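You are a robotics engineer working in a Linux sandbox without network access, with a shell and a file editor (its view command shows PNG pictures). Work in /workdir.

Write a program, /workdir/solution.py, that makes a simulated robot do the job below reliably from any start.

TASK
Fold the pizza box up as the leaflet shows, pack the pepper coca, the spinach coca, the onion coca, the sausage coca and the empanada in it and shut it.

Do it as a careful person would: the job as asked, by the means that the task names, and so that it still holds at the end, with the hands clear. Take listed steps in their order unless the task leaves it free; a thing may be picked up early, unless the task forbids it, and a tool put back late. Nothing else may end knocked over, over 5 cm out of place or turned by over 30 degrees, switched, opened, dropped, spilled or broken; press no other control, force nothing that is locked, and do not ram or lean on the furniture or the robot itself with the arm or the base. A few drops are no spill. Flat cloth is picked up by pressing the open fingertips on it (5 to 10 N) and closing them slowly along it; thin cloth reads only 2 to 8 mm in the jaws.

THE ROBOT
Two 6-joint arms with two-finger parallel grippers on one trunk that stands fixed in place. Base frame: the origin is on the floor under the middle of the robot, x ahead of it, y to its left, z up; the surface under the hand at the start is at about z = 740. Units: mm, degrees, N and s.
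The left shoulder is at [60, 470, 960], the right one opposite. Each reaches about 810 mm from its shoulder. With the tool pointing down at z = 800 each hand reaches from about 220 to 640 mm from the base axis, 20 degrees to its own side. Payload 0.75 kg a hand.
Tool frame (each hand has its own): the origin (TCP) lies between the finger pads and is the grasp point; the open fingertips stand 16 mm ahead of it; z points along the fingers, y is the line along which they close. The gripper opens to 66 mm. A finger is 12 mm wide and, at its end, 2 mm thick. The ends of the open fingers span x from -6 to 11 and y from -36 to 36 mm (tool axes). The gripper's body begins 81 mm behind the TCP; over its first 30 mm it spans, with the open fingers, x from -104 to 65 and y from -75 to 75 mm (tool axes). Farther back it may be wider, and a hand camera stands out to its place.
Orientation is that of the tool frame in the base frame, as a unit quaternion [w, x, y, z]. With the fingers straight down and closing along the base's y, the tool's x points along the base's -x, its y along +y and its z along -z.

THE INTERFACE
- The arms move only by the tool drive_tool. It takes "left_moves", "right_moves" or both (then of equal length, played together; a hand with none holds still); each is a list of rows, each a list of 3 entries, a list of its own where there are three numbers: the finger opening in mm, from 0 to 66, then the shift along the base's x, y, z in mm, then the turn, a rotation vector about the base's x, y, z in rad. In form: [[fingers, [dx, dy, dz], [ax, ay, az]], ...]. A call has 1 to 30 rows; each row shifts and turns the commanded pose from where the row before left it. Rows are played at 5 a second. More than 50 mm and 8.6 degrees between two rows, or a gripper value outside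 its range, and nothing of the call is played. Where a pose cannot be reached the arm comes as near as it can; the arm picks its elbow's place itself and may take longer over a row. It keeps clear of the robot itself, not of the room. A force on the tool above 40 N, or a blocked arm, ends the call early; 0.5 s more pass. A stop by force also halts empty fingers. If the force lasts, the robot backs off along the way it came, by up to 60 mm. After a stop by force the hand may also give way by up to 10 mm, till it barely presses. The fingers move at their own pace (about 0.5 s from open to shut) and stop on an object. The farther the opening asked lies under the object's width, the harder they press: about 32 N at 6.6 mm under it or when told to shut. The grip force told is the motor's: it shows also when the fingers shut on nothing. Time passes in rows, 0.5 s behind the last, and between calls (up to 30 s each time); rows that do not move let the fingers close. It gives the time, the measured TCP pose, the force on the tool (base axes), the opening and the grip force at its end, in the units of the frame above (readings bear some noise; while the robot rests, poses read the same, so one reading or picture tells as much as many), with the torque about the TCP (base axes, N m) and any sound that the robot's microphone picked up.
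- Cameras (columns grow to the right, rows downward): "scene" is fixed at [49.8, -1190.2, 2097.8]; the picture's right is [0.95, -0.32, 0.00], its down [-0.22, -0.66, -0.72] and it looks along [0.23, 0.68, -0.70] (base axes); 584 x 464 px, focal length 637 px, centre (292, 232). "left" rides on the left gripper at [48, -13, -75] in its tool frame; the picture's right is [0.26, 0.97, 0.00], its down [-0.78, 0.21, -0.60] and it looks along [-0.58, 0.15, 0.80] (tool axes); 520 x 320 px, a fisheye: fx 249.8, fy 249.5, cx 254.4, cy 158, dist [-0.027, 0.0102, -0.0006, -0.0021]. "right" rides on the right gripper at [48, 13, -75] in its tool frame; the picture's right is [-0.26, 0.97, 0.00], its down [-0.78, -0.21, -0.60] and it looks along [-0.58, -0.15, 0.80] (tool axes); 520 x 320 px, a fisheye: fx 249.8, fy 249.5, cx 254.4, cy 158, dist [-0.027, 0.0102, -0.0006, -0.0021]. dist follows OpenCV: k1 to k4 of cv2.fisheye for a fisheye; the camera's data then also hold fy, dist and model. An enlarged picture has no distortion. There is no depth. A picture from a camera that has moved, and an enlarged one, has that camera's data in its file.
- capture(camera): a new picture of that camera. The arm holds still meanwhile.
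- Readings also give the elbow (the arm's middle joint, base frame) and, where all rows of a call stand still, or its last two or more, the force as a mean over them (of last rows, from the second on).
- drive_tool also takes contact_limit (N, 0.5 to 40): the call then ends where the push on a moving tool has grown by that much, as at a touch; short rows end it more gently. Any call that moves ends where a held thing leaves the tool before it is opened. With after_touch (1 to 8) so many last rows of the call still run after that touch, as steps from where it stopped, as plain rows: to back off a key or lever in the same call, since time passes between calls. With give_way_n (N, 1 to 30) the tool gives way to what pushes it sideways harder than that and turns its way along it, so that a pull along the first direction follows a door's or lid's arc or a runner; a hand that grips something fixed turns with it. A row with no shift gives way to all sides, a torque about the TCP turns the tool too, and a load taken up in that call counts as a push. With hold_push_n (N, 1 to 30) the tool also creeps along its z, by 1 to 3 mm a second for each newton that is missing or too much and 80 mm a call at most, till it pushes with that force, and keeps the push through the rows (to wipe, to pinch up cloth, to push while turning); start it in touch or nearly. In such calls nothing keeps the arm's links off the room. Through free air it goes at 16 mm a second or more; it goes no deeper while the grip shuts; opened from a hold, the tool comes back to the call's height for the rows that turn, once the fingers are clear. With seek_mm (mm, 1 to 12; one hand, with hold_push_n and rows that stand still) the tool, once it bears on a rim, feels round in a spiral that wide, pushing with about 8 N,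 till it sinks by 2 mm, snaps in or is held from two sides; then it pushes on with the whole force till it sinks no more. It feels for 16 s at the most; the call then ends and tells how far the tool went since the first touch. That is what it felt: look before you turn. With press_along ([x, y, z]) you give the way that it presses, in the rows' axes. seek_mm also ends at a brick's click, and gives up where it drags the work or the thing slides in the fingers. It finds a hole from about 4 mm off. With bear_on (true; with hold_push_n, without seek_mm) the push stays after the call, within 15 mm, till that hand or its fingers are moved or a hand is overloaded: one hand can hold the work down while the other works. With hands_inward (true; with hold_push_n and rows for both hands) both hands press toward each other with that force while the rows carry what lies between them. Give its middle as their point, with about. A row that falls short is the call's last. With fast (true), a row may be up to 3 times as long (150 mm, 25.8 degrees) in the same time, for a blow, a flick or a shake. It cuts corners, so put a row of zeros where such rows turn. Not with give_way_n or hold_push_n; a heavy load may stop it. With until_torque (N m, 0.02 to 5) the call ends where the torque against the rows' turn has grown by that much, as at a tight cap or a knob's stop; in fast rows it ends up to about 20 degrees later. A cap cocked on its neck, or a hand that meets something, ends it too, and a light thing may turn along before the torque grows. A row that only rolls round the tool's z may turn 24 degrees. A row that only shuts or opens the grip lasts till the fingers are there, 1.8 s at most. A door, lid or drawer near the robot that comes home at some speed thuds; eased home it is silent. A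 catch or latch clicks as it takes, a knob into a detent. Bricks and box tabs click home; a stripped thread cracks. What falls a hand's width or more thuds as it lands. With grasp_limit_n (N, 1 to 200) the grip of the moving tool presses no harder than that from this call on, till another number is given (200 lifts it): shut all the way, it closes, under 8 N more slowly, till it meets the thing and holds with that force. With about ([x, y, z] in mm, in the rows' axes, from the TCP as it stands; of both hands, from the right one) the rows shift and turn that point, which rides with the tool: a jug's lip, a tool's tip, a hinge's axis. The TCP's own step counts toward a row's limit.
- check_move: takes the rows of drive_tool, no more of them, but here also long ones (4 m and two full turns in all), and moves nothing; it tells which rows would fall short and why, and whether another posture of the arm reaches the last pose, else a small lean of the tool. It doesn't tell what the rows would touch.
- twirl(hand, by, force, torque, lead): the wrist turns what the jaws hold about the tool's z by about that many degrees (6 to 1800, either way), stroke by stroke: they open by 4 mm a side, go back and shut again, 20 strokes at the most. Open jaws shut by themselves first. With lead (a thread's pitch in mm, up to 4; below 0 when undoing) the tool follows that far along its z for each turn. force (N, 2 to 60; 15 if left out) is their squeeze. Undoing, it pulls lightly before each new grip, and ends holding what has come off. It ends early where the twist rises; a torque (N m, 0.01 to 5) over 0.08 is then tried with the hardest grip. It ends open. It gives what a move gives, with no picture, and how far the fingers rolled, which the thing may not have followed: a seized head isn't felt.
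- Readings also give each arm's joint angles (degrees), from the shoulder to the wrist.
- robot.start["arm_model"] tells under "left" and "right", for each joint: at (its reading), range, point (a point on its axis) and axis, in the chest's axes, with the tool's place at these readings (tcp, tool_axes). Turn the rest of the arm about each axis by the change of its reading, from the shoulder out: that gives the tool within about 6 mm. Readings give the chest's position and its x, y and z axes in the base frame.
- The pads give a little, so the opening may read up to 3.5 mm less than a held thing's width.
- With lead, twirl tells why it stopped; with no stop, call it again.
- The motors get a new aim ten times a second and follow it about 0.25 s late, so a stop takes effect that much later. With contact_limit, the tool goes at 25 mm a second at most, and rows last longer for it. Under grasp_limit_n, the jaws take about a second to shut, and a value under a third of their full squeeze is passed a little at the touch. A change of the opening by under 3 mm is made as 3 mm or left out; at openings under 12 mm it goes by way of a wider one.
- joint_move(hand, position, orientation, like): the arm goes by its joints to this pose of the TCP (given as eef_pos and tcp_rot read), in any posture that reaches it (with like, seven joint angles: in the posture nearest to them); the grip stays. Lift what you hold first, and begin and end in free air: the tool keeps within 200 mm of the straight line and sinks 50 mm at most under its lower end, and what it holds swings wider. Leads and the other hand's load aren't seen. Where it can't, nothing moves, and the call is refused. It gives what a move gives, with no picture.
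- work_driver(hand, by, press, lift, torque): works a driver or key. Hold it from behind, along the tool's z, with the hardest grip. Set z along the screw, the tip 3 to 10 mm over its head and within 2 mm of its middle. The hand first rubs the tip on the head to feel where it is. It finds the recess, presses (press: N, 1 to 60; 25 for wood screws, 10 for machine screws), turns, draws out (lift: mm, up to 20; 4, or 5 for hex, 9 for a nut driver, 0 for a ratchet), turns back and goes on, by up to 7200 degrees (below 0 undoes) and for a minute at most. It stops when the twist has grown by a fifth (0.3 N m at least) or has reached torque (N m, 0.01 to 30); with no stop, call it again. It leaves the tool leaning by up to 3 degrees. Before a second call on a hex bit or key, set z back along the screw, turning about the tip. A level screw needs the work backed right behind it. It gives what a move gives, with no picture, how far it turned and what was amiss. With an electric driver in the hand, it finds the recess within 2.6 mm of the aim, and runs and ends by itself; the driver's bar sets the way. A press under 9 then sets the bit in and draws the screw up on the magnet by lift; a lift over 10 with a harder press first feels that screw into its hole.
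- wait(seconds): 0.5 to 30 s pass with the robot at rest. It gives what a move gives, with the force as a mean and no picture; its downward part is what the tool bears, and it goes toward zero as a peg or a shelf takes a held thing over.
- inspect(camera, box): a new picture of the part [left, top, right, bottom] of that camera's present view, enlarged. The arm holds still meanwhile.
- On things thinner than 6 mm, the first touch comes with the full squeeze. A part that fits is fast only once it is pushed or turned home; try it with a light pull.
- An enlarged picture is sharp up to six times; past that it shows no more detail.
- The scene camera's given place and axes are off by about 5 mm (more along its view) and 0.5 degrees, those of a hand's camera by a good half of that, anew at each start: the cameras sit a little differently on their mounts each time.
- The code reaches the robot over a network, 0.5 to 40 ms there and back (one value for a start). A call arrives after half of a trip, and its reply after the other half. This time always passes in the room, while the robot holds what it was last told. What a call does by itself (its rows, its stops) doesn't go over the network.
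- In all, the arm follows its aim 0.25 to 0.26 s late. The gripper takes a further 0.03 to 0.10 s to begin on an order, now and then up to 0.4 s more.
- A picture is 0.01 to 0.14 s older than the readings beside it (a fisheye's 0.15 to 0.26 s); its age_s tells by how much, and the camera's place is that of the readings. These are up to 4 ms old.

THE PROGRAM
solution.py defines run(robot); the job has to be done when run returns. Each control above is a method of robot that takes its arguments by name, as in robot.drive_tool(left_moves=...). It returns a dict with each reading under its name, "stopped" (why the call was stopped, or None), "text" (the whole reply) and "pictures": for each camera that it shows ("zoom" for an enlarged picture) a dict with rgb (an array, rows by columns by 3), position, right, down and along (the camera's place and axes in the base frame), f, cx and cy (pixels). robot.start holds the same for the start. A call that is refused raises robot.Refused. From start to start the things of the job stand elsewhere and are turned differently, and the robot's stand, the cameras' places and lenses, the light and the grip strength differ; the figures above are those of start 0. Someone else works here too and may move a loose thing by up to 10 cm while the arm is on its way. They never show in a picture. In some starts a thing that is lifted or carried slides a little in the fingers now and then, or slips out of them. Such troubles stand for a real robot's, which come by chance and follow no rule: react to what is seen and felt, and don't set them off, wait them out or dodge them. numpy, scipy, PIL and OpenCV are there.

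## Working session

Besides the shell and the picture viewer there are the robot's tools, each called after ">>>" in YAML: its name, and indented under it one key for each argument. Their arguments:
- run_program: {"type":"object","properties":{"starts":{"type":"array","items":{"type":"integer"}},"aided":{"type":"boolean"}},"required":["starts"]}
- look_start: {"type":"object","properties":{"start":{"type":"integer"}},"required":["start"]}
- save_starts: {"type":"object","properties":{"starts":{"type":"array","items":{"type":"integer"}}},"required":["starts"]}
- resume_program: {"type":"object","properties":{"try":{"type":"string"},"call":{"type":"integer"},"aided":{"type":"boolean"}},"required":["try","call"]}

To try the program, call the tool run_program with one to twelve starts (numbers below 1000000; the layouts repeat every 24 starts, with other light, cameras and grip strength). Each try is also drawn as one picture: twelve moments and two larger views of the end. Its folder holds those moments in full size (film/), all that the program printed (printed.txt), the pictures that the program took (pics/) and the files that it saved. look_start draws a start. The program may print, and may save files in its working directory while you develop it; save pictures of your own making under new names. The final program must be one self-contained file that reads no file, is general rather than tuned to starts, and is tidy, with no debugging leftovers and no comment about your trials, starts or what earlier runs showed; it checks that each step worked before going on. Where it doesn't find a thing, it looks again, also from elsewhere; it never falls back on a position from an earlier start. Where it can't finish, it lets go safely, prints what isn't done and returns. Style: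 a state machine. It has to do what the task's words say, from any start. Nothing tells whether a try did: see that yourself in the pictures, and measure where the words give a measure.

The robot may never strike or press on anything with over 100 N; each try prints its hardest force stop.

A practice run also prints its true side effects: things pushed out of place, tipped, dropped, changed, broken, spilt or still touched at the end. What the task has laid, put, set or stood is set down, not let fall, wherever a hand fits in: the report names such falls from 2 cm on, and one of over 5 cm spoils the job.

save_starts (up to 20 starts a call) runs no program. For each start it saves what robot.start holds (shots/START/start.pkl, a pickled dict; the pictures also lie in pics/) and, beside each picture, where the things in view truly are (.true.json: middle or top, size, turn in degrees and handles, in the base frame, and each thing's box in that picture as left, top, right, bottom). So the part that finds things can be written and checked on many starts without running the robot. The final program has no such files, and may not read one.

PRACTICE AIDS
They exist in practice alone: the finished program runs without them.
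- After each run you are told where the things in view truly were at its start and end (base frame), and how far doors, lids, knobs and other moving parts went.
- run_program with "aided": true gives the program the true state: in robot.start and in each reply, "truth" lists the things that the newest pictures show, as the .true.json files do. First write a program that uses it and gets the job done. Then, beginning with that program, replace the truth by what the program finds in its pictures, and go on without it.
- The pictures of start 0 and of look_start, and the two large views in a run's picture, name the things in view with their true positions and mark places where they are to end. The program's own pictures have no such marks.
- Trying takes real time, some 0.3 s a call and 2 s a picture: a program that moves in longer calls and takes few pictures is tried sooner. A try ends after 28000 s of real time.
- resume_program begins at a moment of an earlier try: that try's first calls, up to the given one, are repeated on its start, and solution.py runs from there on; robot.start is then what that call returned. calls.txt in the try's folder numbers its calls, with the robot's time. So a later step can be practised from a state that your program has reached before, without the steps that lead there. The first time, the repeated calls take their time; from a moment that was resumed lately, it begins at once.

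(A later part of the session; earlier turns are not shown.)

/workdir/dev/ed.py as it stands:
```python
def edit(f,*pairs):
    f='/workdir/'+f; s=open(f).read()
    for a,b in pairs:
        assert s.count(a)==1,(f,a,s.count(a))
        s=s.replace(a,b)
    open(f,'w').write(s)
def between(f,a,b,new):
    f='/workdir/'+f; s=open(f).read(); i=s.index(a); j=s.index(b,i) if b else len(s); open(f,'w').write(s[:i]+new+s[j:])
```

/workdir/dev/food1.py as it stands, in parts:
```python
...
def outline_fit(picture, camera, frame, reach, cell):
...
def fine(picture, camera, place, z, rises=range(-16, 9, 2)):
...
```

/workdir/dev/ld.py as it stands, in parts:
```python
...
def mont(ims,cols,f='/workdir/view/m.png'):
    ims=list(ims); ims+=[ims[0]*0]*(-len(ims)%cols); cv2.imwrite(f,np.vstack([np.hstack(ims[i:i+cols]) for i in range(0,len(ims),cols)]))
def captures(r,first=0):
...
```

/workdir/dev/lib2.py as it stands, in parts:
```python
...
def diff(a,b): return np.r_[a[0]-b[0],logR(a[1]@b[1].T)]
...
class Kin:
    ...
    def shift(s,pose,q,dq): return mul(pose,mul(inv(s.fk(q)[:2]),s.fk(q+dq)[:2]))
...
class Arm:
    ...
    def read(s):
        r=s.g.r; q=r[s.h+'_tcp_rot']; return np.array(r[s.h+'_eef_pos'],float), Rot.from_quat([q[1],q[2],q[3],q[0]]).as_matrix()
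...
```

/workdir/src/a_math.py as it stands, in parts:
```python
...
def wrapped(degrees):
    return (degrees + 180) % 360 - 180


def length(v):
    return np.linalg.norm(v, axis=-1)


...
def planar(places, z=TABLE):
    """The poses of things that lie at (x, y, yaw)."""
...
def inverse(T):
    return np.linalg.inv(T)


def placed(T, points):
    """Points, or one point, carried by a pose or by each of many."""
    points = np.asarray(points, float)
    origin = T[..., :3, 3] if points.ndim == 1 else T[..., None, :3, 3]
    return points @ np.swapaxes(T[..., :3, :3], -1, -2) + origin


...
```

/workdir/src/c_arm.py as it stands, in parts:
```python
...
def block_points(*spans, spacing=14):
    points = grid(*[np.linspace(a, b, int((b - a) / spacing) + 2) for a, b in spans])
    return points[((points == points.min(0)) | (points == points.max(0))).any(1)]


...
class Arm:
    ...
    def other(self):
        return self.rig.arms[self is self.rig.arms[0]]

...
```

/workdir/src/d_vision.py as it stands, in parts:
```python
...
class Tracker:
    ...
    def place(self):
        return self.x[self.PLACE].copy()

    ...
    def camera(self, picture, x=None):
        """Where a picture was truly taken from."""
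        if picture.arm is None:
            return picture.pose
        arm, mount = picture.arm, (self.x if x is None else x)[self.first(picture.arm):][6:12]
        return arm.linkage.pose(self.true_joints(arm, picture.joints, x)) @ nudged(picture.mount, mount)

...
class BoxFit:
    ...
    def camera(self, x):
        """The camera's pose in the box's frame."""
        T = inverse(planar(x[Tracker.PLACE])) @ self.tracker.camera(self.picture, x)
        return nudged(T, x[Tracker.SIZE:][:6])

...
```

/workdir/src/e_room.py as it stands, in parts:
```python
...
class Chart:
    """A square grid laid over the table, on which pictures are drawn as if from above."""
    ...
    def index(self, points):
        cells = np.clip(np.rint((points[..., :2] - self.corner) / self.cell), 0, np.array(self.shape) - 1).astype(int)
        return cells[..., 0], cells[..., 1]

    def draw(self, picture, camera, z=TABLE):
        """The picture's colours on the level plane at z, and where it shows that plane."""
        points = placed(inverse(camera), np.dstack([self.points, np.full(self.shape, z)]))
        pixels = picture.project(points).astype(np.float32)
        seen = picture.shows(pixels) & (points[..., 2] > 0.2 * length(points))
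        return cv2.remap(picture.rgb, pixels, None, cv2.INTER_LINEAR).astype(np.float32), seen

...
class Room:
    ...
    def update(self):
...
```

View /workdir/view/m.png

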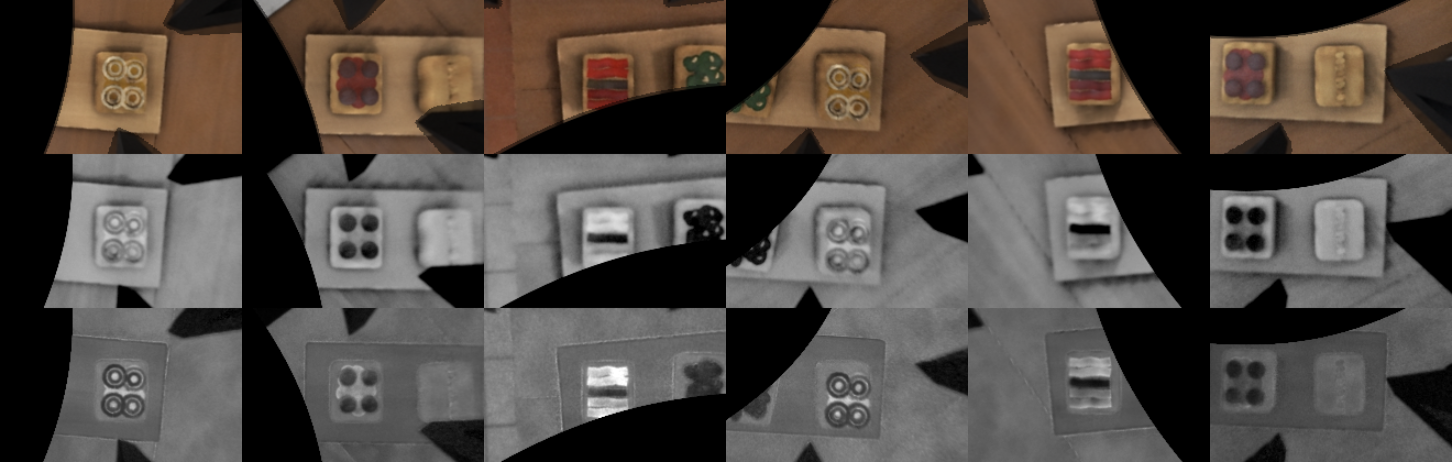

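```bash
cd /workdir; cat > dev/t_food4.py <<'EOF'
exec(open('/workdir/dev/ld.py').read()); exec(open('/workdir/dev/food1.py').read())
names=('pepper coca','spinach coca','onion coca','sausage coca','empanada'); M={k:[] for k in range(5)}
for s in (1,3,8,14,17,22):
    for i,(l,p,cam,rig) in enumerate(captures(f'/workdir/runs/083_start{s}',27)):
        if i%2==0: continue
        t=l['foods'][names[i//2]]; fr=planar([*t['centre'][:2],t['yaw']],764); sp,sc=outline_fit(p,cam,fr,44,1); sc[abs(sp).max(1)>13]=-1
        f,e=fine(p,cam,np.r_[placed(fr,[*sp[sc.argmax()],0])[:2],t['yaw']],764)
        if f<0.7: continue
        rgb,seen=Chart((-35,-30),(70.5,60.5),.5).draw(p,inverse(planar([*e[:2],e[3]],e[2]))@cam,0); M[i//2].append(np.log(rgb+5))
ims=[]
for k in range(5):
    m=np.mean(M[k],0); m=(m+m[::-1]+m[:,::-1]+m[::-1,::-1])/4; rgb=np.exp(m)-5; im=cv2.resize(np.uint8(np.clip(rgb[...,::-1]*1.3,0,255)),None,fx=2,fy=2)
    for d in range(-30,31,10): cv2.line(im,(121+4*d,0),(121+4*d,6),(255,255,255)); cv2.line(im,(0,141+4*d),(6,141+4*d),(255,255,255))
    ims.append(im); print(names[k],len(M[k]),*[(x,y,*rgb[70+2*x,60+2*y].round().astype(int).tolist()) for x,y in ((0,0),(12,9),(12,0),(0,10),(20,0),(0,21),(26,0),(19,9),(0,28))])
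mont(ims,5)
EOF
python3 dev/t_food4.py
```

```text
pepper coca 5 (0, 0, 59, 50, 42) (12, 9, 110, 43, 36) (12, 0, 110, 42, 35) (0, 10, 62, 52, 45) (20, 0, 125, 45, 37) (0, 21, 132, 100, 65) (26, 0, 157, 116, 75) (19, 9, 127, 46, 38) (0, 28, 107, 79, 54)
spinach coca 6 (0, 0, 53, 64, 43) (12, 9, 58, 68, 46) (12, 0, 44, 59, 38) (0, 10, 67, 70, 47) (20, 0, 93, 83, 53) (0, 21, 138, 103, 66) (26, 0, 147, 111, 70) (19, 9, 60, 65, 41) (0, 28, 106, 78, 54)
onion coca 3 (0, 0, 127, 89, 40) (12, 9, 124, 87, 41) (12, 0, 156, 133, 102) (0, 10, 131, 100, 60) (20, 0, 137, 110, 75) (0, 21, 148, 109, 68) (26, 0, 154, 115, 73) (19, 9, 129, 105, 75) (0, 28, 112, 83, 57)
sausage coca 6 (0, 0, 106, 48, 39) (12, 9, 80, 56, 52) (12, 0, 81, 41, 34) (0, 10, 104, 48, 39) (20, 0, 108, 48, 38) (0, 21, 163, 120, 77) (26, 0, 172, 133, 85) (19, 9, 88, 59, 49) (0, 28, 120, 92, 65)
empanada 6 (0, 0, 140, 104, 64) (12, 9, 149, 113, 71) (12, 0, 132, 97, 60) (0, 10, 153, 117, 73) (20, 0, 150, 114, 72) (0, 21, 156, 117, 74) (26, 0, 148, 110, 68) (19, 9, 150, 113, 71) (0, 28, 111, 84, 59)
```

View /workdir/view/m.png

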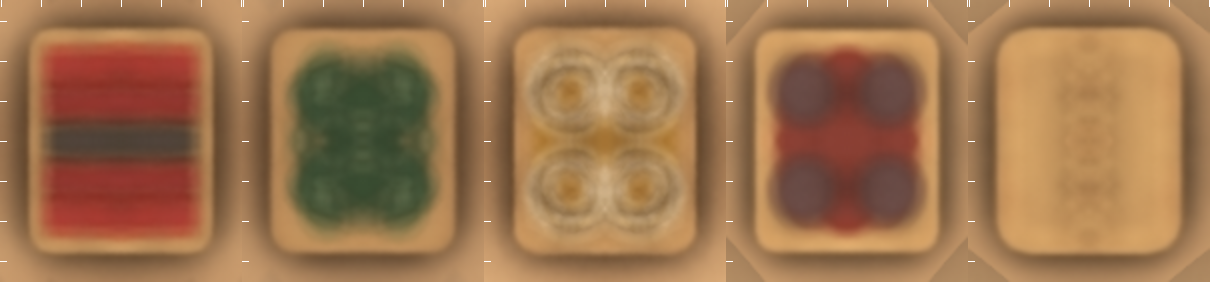

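```bash
cd /workdir; cat > src/e_food.py <<'EOF'


# ---------------------------------------------------------------- seeing the food

FOODS = ("pepper coca", "spinach coca", "onion coca", "sausage coca", "empanada")
FOOD_SIZE, FOOD_HEIGHT, CRUST_HEIGHT = np.array([56.0, 46.0]), 20.0, 14.0
Food = namedtuple("Food", "score name place z")


def tint(rgb):
    """Two shades of colour that do not change with the brightness."""
    return np.float32(np.diff(np.log(rgb + 5)))


@lru_cache
def topping(name, cell):
    """The tints on top of a food, less their mean."""
    x, y = np.moveaxis(abs(Chart((-26, -20), (52.25, 40.25), 0.25).points), -1, 0)
    spread, quarter = (x < 23) & (y < 18), np.hypot(x - 12.5, y - 10)
    layers = {"pepper coca": (((x < 24) & (y < 19.5), (118, 44, 36)), ((x < 4.5) & (y < 19.5), (60, 51, 43))),
              "spinach coca": (((x / 22) ** 4 + (y / 18) ** 4 < 1, (56, 65, 44)),),
              "onion coca": ((spread, (127, 89, 44)), (abs(np.hypot(x - 12.5, y - 9) - 7.3) < 3.3, (145, 120, 87))),
              "sausage coca": ((spread, (106, 48, 39)), (quarter < 8, (82, 56, 52)))}
    rgb = np.full(x.shape + (3,), (155.0, 116, 74))
    for where, colour in layers.get(name, ()):
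        rgb[where] = colour
    image = tint(cv2.GaussianBlur(rgb, (0, 0), 5)[::int(4 * cell), ::int(4 * cell)])
    return image - image.mean((0, 1))


def food_scores(picture, camera, frame, reach, cell):
    """Spots round a frame's origin, and how well each food's crust and topping fit there, lengthwise along its x."""
    chart = Chart((-reach, -reach), (2 * reach + cell,) * 2, cell)
    rgb, seen = chart.draw(picture, inverse(frame) @ camera, 0)
    rgb = cv2.GaussianBlur(rgb, (0, 0), 0.7)
    chroma, sides = np.log(np.ptp(rgb, axis=2) + 15), []
    for axis in (0, 1):
        rise = np.tanh(np.gradient(chroma, axis=axis) / 0.06) * seen
        line = ndimage.uniform_filter1d(rise, int((FOOD_SIZE[1 - axis] - 14) / cell) | 1, 1 - axis)
        sides += [way * ndimage.shift(line, np.eye(2)[axis] * way * FOOD_SIZE[axis] / 2 / cell, order=1) for way in (1, -1)]
    outline, tints, scores = (np.min(sides, 0) + 2 * np.mean(sides, 0)) / 3, tint(rgb), []
    window = topping(FOODS[0], cell).shape[1::-1]
    spread = (cv2.blur(tints ** 2, window) - cv2.blur(tints, window) ** 2).sum(2)
    for name in FOODS:
        model = topping(name, cell)
        own = (model ** 2).sum(2).mean()
        shared = sum(cv2.filter2D(tints[..., k], -1, model[..., k]) for k in (0, 1)) / np.prod(window)
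        pattern = (2 * shared - spread + 0.001) / (own + 0.002)
        share = 0.6 * own / (own + 0.001)
        scores.append(share * pattern + (1 - share) * outline + np.minimum(pattern, 0) * (1 - share) / 2)
    return placed(frame, np.pad(chart.points.reshape(-1, 2), ((0, 0), (0, 1)))), np.reshape(scores, (len(FOODS), -1))


def find_foods(picture, camera, around, z):
    """The foods that a picture shows near a point, if they lie at about this height."""
    found = []
    for yaw in range(0, 180, 6):
        spots, scores = food_scores(picture, camera, planar([*around[:2], yaw], z + CRUST_HEIGHT), 190, 2)
        found += [Food(row.max(), name, np.r_[spots[row.argmax(), :2], yaw], z) for name, row in zip(FOODS, scores)]
    foods = []
    for food in sorted(found, key=lambda food: -food.score):
        if food.score > LEAST and all(length((food.place - other.place)[:2]) > 36 and food.name != other.name for other in foods):
            foods.append(food)
    return foods
LEAST = 0.15


def measure_food(picture, camera, food):
    """A closer fit of a food's place, and of its height from how large it looks."""
    found, depth = [], camera[2, 3] - food.z - CRUST_HEIGHT
    for rise, twist in product(range(-15, 16, 3), np.arange(-6, 7, 2)):
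        middle = camera[:2, 3] + (food.place[:2] - camera[:2, 3]) * (1 - rise / depth)
        frame = planar([*middle, food.place[2] + twist], food.z + CRUST_HEIGHT + rise)
        spots, scores = food_scores(picture, camera, frame, 38, 1)
        row = scores[FOODS.index(food.name)]
        found.append((row.max(), *spots[row.argmax(), :2], food.place[2] + twist, food.z + rise))
    scores, values = np.array(found)[:, 0], np.array(found)[:, 1:]
    *place, z = np.average(values, 0, np.exp((scores - scores.max()) / 0.02))
    return Food(scores.max(), food.name, np.array(place), z)
EOF
git mv 2>/dev/null; mv src/e_food.py src/e_z_food.py
cat > dev/t_food2.py <<'EOF'
exec(open('/workdir/dev/ld.py').read())
names=FOODS; rows=[]; false=[]; t0=time.time()
for s in (1,3,8,14,17,22):
    allf={}
    C=[(l,p,cam) for l,p,cam,rig in captures(f'/workdir/runs/083_start{s}',27)]
    for l,p,cam in C: allf.update(l['foods'])
    for i,(l,p,cam) in enumerate(C):
        t=allf[names[i//2]]; D=find_foods(p,cam,t['centre'],750); hit=False
        for f in D:
            n=f.name; d=f.place[:2]-allf[n]['centre'][:2]; dy=wrapped(2*(f.place[2]-allf[n]['yaw']))/2
            if length(d)>28 or abs(dy)>20: false.append((round(float(f.score),2),n[:3],s,i,round(length(d)),round(dy))); continue
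            if n==names[i//2]:
                e=measure_food(p,cam,f); hit=True; rows.append((s,i//2,i%2,f.score,e.score,*(e.place[:2]-t['centre'][:2]),e.z-750,wrapped(2*(e.place[2]-t['yaw']))/2))
        if not hit: print('miss',s,i)
rows=np.array(rows); np.set_printoptions(precision=2); print(time.time()-t0)
print('false',sorted(false)[::-1][:10])
for k in range(5):
    for h in (0,1):
        r=rows[(rows[:,1]==k)&(rows[:,2]==h)]; print(names[k][:6],h,r[:,3],r[:,4].min().round(2),'z',r[:,7].round(),'yaw',r[:,8].round())
EOF
python3 dev/t_food2.py
```

```text
miss 1 8
miss 8 4
miss 17 8
117.79756164550781
false [(0.47, 'emp', 1, 4, 706, 35), (0.42, 'emp', 3, 7, 8, 87), (0.42, 'emp', 3, 0, 1156, -51), (0.42, 'emp', 1, 2, 688, -49), (0.41, 'emp', 17, 6, 217, 43), (0.39, 'emp', 22, 5, 725, 10), (0.39, 'emp', 17, 8, 198, 43), (0.35, 'emp', 17, 7, 217, 43), (0.35, 'emp', 17, 4, 1070, -47), (0.35, 'emp', 8, 0, 1135, 26)]
pepper 0 [0.75 0.81 0.38 0.75 0.74 0.68] 0.31 z [-3. -2. -9. -3. -2.  1.] yaw [-1. -0.  2. -0.  0.  1.]
pepper 1 [0.7  0.75 0.72 0.72 0.75 0.58] 0.55 z [-2.  0. -1.  1.  0.  2.] yaw [-1. -0.  0.  0.  0.  1.]
spinac 0 [0.73 0.67 0.29 0.63 0.46 0.62] 0.28 z [ -1.  -3. -13.   1.  -5.  -1.] yaw [ 0. -0.  2. -0.  0.  3.]
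spinac 1 [0.58 0.69 0.7  0.55 0.61 0.66] 0.52 z [-0.  1.  0.  3.  1.  1.] yaw [1. 0. 0. 1. 1. 1.]
onion  0 [0.66 0.6  0.39 0.29 0.38] 0.14 z [3. 1. 0. 1. 1.] yaw [-3. -3. -5. -2. -2.]
onion  1 [0.46 0.59 0.56 0.21 0.58 0.47] 0.34 z [-0.  2.  1. 15.  0.  2.] yaw [-3. -3. -3. -4. -3. -1.]
sausag 0 [0.5  0.66 0.58 0.72 0.75 0.63] 0.45 z [-4. -4. -2. -6. -7. -5.] yaw [-2.  0.  0. -0. -0.  0.]
sausag 1 [0.75 0.71 0.72 0.72 0.8  0.81] 0.76 z [-0. -0.  1. -1. -1. -1.] yaw [-1. -1.  0.  0.  0.  1.]
empana 0 [0.88 0.48 0.83 0.48] 0.48 z [ -6.  -6.  -7. -11.] yaw [ 1. -1. -2.  1.]
empana 1 [0.95 0.87 0.88 0.91 0.87 0.91] 0.92 z [-4. -4. -2. -3. -4. -4.] yaw [-1. -1.  0. -0. -0.  1.]
```

```bash
cd /workdir; cat > dev/t_food3.py <<'EOF'
exec(open('/workdir/dev/ld.py').read())
names=FOODS; ims=[]
for s,I in ((1,(8,5)),(17,(8,4)),(8,(4,5)),(14,(5,8)),(22,(8,)),(3,(5,))):
    C=[(l,p,cam) for l,p,cam,rig in captures(f'/workdir/runs/083_start{s}',27)]
    for i in I:
        l,p,cam=C[i]; t=l['foods'][names[i//2]]; T=planar([*t['centre'][:2],t['yaw']],764)
        rgb,seen=Chart((-50,-45),(100,90),.7).draw(p,inverse(T)@cam,0); im=np.uint8(rgb[...,::-1]); im[~seen]//=2
        ch=np.log(np.ptp(rgb,axis=2)+15); g=np.uint8(np.clip((ch-3.4)*150,0,255)); tt=tint(cv2.GaussianBlur(rgb,(0,0),1)); sat=np.uint8(np.clip((-tt[...,1]-.1)*400,0,255))
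        ims.append(np.vstack([im,np.dstack([g]*3),np.dstack([sat]*3)]))
mont(ims,10)
EOF
python3 dev/t_food3.py
```

```text
(no output)
```

View /workdir/view/m.png

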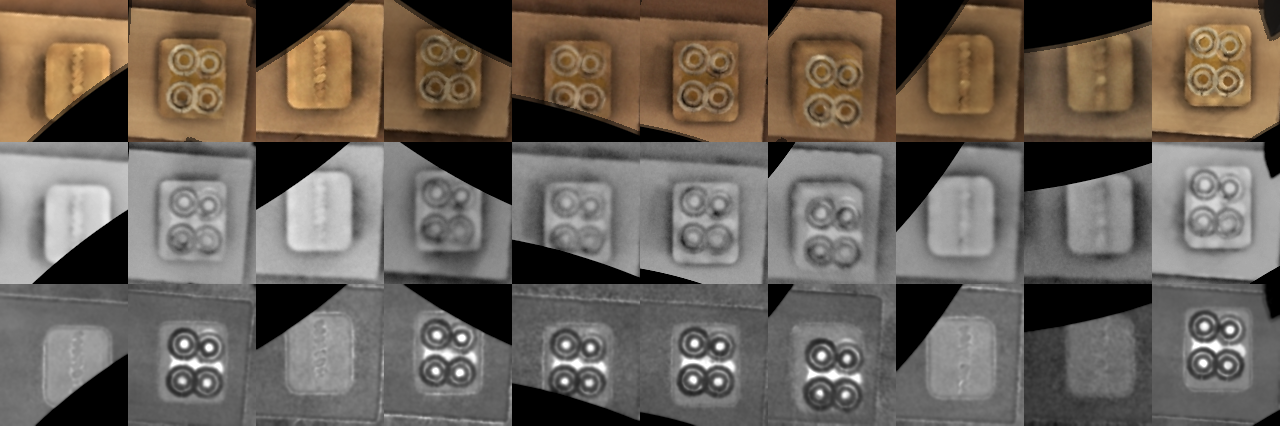

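```bash
cd /workdir; cat > src/e_z_food.py <<'EOF'


# ---------------------------------------------------------------- seeing the food

FOODS = ("pepper coca", "spinach coca", "onion coca", "sausage coca", "empanada")
FOOD_SIZE, CRUST_HEIGHT, TOPPING_HEIGHT = np.array([56.0, 46.0]), 14.0, 17.0
FOOD_POINTS = block_points((-28, 28), (-23, 23), (0, 20), spacing=5)
LIKELY = 0.42


class Food(namedtuple("Food", "score name place z")):
    """A food as it was seen: its (x, y, yaw) and the height that it lies on."""

    @property
    def pose(self):
        return planar(self.place, self.z)


def tint(rgb):
    """Two shades of colour that do not change with the brightness."""
    return np.float32(np.diff(np.log(rgb + 5)))


@lru_cache
def topping(name, cell):
    """The tints on top of a food, less their mean."""
    x, y = np.moveaxis(abs(Chart((-26, -20), (52.25, 40.25), 0.25).points), -1, 0)
    sauce, rings = (x < 23) & (y < 18), np.hypot(x - 12.5, y - 9)
    layers = {"pepper coca": (((x < 24) & (y < 19.5), (118, 44, 36)), ((x < 4.5) & (y < 19.5), (60, 51, 43))),
              "spinach coca": (((x / 22) ** 4 + (y / 18) ** 4 < 1, (56, 65, 44)),),
              "onion coca": ((sauce, (127, 89, 44)), ((rings > 3.3) & (rings < 10.6), (145, 120, 87))),
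              "sausage coca": ((sauce, (106, 48, 39)), (np.hypot(x - 12.5, y - 10.3) < 8, (82, 56, 52)))}
    rgb = np.full(x.shape + (3,), (155.0, 116, 74))
    for where, colour in layers.get(name, ()):
        rgb[where] = colour
    image = tint(cv2.GaussianBlur(rgb, (0, 0), 6)[::4 * cell, ::4 * cell])
    return image - image.mean((0, 1))


def crust_fit(chart, picture, camera):
    """For each spot of a chart, how clearly the colour fades on all four sides of a food lying there."""
    rgb, seen = chart.draw(picture, camera, CRUST_HEIGHT)
    chroma, sides = cv2.GaussianBlur(np.log(np.ptp(rgb, axis=2) + 15), (0, 0), 0.7), []
    cells = np.float32((chart.points - chart.corner) / chart.cell)
    for axis, half in enumerate(FOOD_SIZE / 2):
        rise = np.tanh(np.gradient(chroma, axis=axis) / 0.06) * seen
        line = ndimage.uniform_filter1d(rise, int((FOOD_SIZE[1 - axis] - 14) / chart.cell) | 1, 1 - axis)
        for way in (1, -1):
            skirt = np.maximum(way * (camera[axis, 3] - chart.points[..., axis]) - half, 0) * CRUST_HEIGHT / camera[2, 3]
            edges = [cells + np.float32(way * np.multiply.outer(out, np.eye(2)[axis]) / chart.cell) for out in (half, half + skirt)]
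            sides.append(np.max([-way * cv2.remap(line, edge[..., ::-1].copy(), None, cv2.INTER_LINEAR) for edge in edges], 0))
    return (np.min(sides, 0) + 2 * np.mean(sides, 0)) / 3


def food_fits(picture, camera, frame, reach, cell, names):
    """The best score and spot of each food within reach of a frame's origin, lying lengthwise along its x."""
    chart, camera = Chart((-reach, -reach), (2 * reach + cell,) * 2, cell), inverse(frame) @ camera
    crust, tints = crust_fit(chart, picture, camera), tint(cv2.GaussianBlur(chart.draw(picture, camera, TOPPING_HEIGHT)[0], (0, 0), 0.8))
    window = topping(FOODS[0], cell).shape[1::-1]
    spread = (cv2.blur(tints ** 2, window) - cv2.blur(tints, window) ** 2).sum(2)
    for name in names:
        model = topping(name, cell)
        contrast = (model ** 2).sum(2).mean()
        shared = sum(cv2.filter2D(tints[..., k], -1, model[..., k]) for k in (0, 1)) / np.prod(window)
        pattern = (2 * shared - spread + 0.001) / (contrast + 0.002)
        score = 0.6 * pattern + 0.4 * crust if contrast > 1e-6 else crust - 0.15 + np.minimum(pattern, 0) / 2
        yield score.max(), placed(frame, np.r_[chart.points.reshape(-1, 2)[score.argmax()], 0])[:2]


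def find_foods(picture, camera, around, reach):
    """The foods that a picture shows round a point, if they lie about as high as it."""
    found = [Food(score, name, np.r_[spot, yaw], around[2]) for yaw in range(0, 180, 6) for name, (score, spot)
             in zip(FOODS, food_fits(picture, camera, planar([*around[:2], yaw], around[2]), reach, 2, FOODS))]
    foods = {}
    for food in sorted(found, key=lambda food: -food.score):
        if food.score > LIKELY and all(length((food.place - other.place)[:2]) > 36 for other in foods.values()):
            foods.setdefault(food.name, food)
    return foods


def measure_food(picture, camera, food):
    """A closer fit of a food's place, and of its height from how large it looks."""
    fits, depth = [], camera[2, 3] - food.z - CRUST_HEIGHT
    for rise, twist in product(range(-15, 16, 3), range(-6, 7, 2)):
        middle = camera[:2, 3] + (food.place[:2] - camera[:2, 3]) * (1 - rise / depth)
        (score, spot), = food_fits(picture, camera, planar([*middle, food.place[2] + twist], food.z + rise), 40, 1, [food.name])
        fits.append((score, *spot, food.place[2] + twist, food.z + rise))
    scores, values = np.array(fits)[:, 0], np.array(fits)[:, 1:]
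    *place, z = np.average(values, 0, np.exp((scores - scores.max()) / 0.02))
    return Food(scores.max(), food.name, np.array(place), z)
EOF
python3 - <<'EOF'
s=open('/workdir/dev/t_food2.py').read()
s=s.replace("names=FOODS;","names=FOODS; LIKELY=.15;").replace("find_foods(p,cam,t['centre'],750)","find_foods(p,cam,np.r_[t['centre'][:2],750],190).values()").replace("print('false',sorted(false)[::-1][:10])","print('false',sorted(false)[::-1][:5],[f for f in sorted(false)[::-1] if f[1]!='emp'][:6])")
open('/workdir/dev/t_food2.py','w').write(s)
EOF
python3 dev/t_food2.py
```

```text
miss 1 8
miss 8 4
miss 17 8
103.5722918510437
false [(0.46, 'emp', 17, 6, 237, 43), (0.44, 'emp', 3, 0, 1152, -51), (0.39, 'emp', 8, 0, 1141, -70), (0.33, 'emp', 1, 4, 706, 35), (0.32, 'spi', 8, 9, 1099, 4)] [(0.32, 'spi', 8, 9, 1099, 4), (0.31, 'spi', 14, 9, 1023, -43), (0.31, 'spi', 8, 7, 1094, -26), (0.3, 'spi', 17, 5, 346, 26), (0.29, 'spi', 14, 8, 1038, 41), (0.29, 'spi', 3, 9, 1111, -30)]
pepper 0 [0.75 0.81 0.38 0.73 0.72 0.69] 0.28 z [ -4.  -3. -10.  -4.  -3.  -2.] yaw [-1. -0.  2. -0.  0.  1.]
pepper 1 [0.69 0.77 0.74 0.76 0.77 0.64] 0.64 z [-4. -2. -3. -1. -2.  1.] yaw [-1.  0.  0.  0. -0.  0.]
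spinac 0 [0.74 0.67 0.31 0.66 0.47 0.63] 0.28 z [ -2.  -3. -13.  -2.  -6.  -2.] yaw [0. 0. 2. 0. 0. 3.]
spinac 1 [0.61 0.7  0.71 0.6  0.63 0.67] 0.6 z [-2. -0. -1. -0. -2.  1.] yaw [0. 1. 0. 2. 1. 2.]
onion  0 [0.66 0.56 0.51 0.21 0.38] 0.18 z [ 3. -0. -1.  9.  6.] yaw [-3. -3. -4.  2.  2.]
onion  1 [0.51 0.64 0.64 0.33 0.63 0.51] 0.24 z [-0.  1.  2.  6. -0.  2.] yaw [-3. -3. -2. -3. -3. -1.]
sausag 0 [0.49 0.67 0.58 0.71 0.75 0.65] 0.44 z [-5. -6. -4. -7. -8. -6.] yaw [-2.  0.  0. -0. -0.  1.]
sausag 1 [0.79 0.74 0.72 0.76 0.8  0.84] 0.78 z [-1. -2. -1. -2. -3. -3.] yaw [-1. -1.  0.  0.  0.  1.]
empana 0 [0.73 0.33 0.69 0.34] 0.33 z [ -6.  -6.  -9. -11.] yaw [ 1. -1. -0.  1.]
empana 1 [0.8  0.71 0.72 0.75 0.7  0.75] 0.77 z [-4. -5. -3. -4. -6. -5.] yaw [-1. -1.  0. -0. -0.  1.]
```

```bash
cd /workdir; cat dev/fake.py
```

```text
"offline dry run: ideal arms, no pictures; creases follow the priors"
import sys,pickle,time; st=int(sys.argv[1]); src=open('/workdir/solution.py').read(); exec(src)
import json,os; os.chdir('/tmp'); T={}
for c in ('scene','left','right'):
    for t in json.load(open(f'/workdir/shots/{st}/pics/000_{c}.true.json'))['things']: T[t['name']]=t
class Fake:
    class Refused(Exception): pass
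    def __init__(s): s.start=pickle.load(open(f'/workdir/shots/{st}/start.pkl','rb')); s.r={k:v for k,v in s.start.items() if k!='pictures'}
    def drive_tool(s,**kw):
        r=dict(s.r)
        for h in('left','right'):
            rows=kw.get(h+'_moves')
            if not rows: continue
            assert len(rows)<=30; p=np.array(r[h+'_eef_pos']); R=Rotation.from_quat(np.roll(r[h+'_tcp_rot'],-1))
            for w,d,a in rows: assert 0<=w<=66 and length(d)<50 and length(a)<.15; p=p+d; R=Rotation.from_rotvec(a)*R
            r[h+'_eef_pos']=p; r[h+'_tcp_rot']=np.roll(R.as_quat(),1); r[h+'_width']=max(w,3); r[h+'_grip_force']=10; r[h+'_contact_force']=[0,0,30]; r['time']+=len(rows)/5
        s.r=r; return r
    def wait(s,seconds): return s.r
JOINT_STIFFNESS*=1e4; JOINT_FRICTION*=0
def survey(s):
    b=T['pizza box']; s.tracker.assume_place([*b['centre'][:2],b['yaw']],1,.1); p=Picture(s.rig.robot.start['pictures']['scene']); s.rig.room.chart([(p,p.pose)],s.rig.box); s.rig.room.boards=[]
    for names,size in ((('pepper coca','spinach coca','onion coca'),(265,100)),(('sausage coca','empanada'),(180,100))):
        F=[np.array(T[n]['centre']) for n in names if n in T]
        if len(F)==len(names): d=F[-1]-F[0]; s.rig.room.boards.append((np.r_[np.mean(F,0)[:2],bearing(d[1],d[0])],size))
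    s.rig.room.update(); return 'fold_sides'
Job.survey=survey
def look(s,arm):
    s.tracker.P[36:,36:]=np.eye(17)*.01; s.tracker.guesses=(); return True
Rig.look=look
def after(cls,f):
    old=cls.run
    def run(s):
        say(cls.__name__,getattr(s,'name',''),s.arm.name,round(float(s.rig.comfort(s.arm,s.rig.box@np.array(s.outline()))),1)) if V else 0; old(s)
        for n,a in f(s).items(): s.tracker.assume_angle(n,a,.1)
    cls.run=run
V=len(sys.argv)>2
after(Pry,lambda s:{s.name:17}); after(Press,lambda s:{s.name:springback(s.goal)+9*(s.seconds>0)}); after(Twist,lambda s:{s.name:springback(s.goal)-4+5*(s.seconds>0)})
after(Front,lambda s:{'front wall':90,'wall top':80,'inner wall':99}); after(PressTop,lambda s:{}); after(RaiseLid,lambda s:{}); after(Grip,lambda s:{}); after(Shut,lambda s:{'back wall':89,'lid':92})
if os.path.exists('/workdir/dev/fake2.py'): exec(open('/workdir/dev/fake2.py').read())
_p=print; print=lambda *a:0; run(Fake()); last=None; out=[]
for l in _TXT:
    w=l.split()
    if V: _p(l)
    elif '>' in w[1] and 'CRASH' not in l:
        if w[2:5]!=last: out.append(f"{w[1].split('>')[0].replace('fold_','')}({','.join(w[2:5])})"); last=w[2:5]
    elif not V: out.append(l.strip().split('\n')[-1][-100:])
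_p(st,*out)
```

```bash
cd /workdir; python3 - <<'EOF'
exec(open('dev/ed.py').read())
edit('src/e_z_food.py',
("cv2.GaussianBlur(rgb, (0, 0), 6)[::4","cv2.GaussianBlur(rgb, (0, 0), 8)[::4"),
("""    crust, tints = crust_fit(chart, picture, camera), tint(cv2.GaussianBlur(chart.draw(picture, camera, TOPPING_HEIGHT)[0], (0, 0), 0.8))
""","""    crust = crust_fit(chart, picture, camera)
    tints = tint(cv2.GaussianBlur(chart.draw(picture, camera, TOPPING_HEIGHT)[0], (0, 0), 1.7 / cell))
"""),
("""        pattern = (2 * shared - spread + 0.001) / (contrast + 0.002)
        score = 0.6 * pattern + 0.4 * crust if contrast > 1e-6 else crust - 0.15 + np.minimum(pattern, 0) / 2
""","""        if contrast > 1e-6:
            score = 0.7 * (2 * shared / (spread + contrast)).clip(0) ** 2 + 0.3 * crust
        else:
            score = crust - 0.15 - np.maximum(spread / 0.004 - 0.25, 0)
"""),
("TOPPING_HEIGHT = np.array([56.0, 46.0]), 14.0, 17.0","TOPPING_HEIGHT = np.array([56.0, 46.0]), 12.0, 16.0"))
EOF
python3 dev/t_food2.py
```

```text
miss 1 8
107.0820689201355
false [(0.41, 'emp', 8, 0, 1141, -70), (0.37, 'spi', 14, 9, 1022, -43), (0.36, 'spi', 17, 5, 162, 26), (0.36, 'spi', 8, 7, 1094, -26), (0.36, 'spi', 3, 7, 1127, 66)] [(0.37, 'spi', 14, 9, 1022, -43), (0.36, 'spi', 17, 5, 162, 26), (0.36, 'spi', 8, 7, 1094, -26), (0.36, 'spi', 3, 7, 1127, 66), (0.35, 'spi', 3, 9, 1158, 60), (0.34, 'spi', 14, 8, 1038, -49)]
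pepper 0 [0.77 0.82 0.52 0.77 0.75 0.72] 0.54 z [-2. -1. -5. -2. -1.  0.] yaw [-1. -0.  2. -0.  0.  0.]
pepper 1 [0.76 0.76 0.78 0.79 0.77 0.67] 0.73 z [-2. -0. -1.  1.  1.  3.] yaw [-1.  0.  0.  0. -0.  1.]
spinac 0 [0.77 0.74 0.46 0.69 0.57 0.69] 0.5 z [-0. -1. -8.  1. -3.  1.] yaw [0. 0. 2. 0. 0. 3.]
spinac 1 [0.66 0.74 0.75 0.68 0.71 0.71] 0.74 z [1. 2. 1. 4. 2. 3.] yaw [-0.  1.  0.  1.  1.  2.]
onion  0 [0.67 0.58 0.29 0.5  0.33 0.45] 0.36 z [ 3.  1. -8.  2. -5. -0.] yaw [-3. -3. -4. -4. -3. -1.]
onion  1 [0.56 0.66 0.65 0.38 0.65 0.55] 0.52 z [1. 3. 1. 8. 1. 4.] yaw [-3. -3. -2. -3. -3. -1.]
sausag 0 [0.57 0.71 0.65 0.76 0.8  0.72] 0.57 z [-3. -4. -2. -5. -6. -4.] yaw [-2.  0.  0. -0. -0.  1.]
sausag 1 [0.82 0.76 0.76 0.78 0.83 0.86] 0.84 z [ 0. -0.  2. -2. -0. -1.] yaw [-1. -1.  0.  0.  0.  1.]
empana 0 [0.74 0.33 0.71 0.25 0.39] 0.34 z [-5. -4. -7. -9. -6.] yaw [ 1.  0. -0. -6. -1.]
empana 1 [0.79 0.8  0.8  0.8  0.76 0.81] 0.78 z [-1. -3. -1. -1. -4. -3.] yaw [-1. -1.  0. -0. -0.  1.]
```

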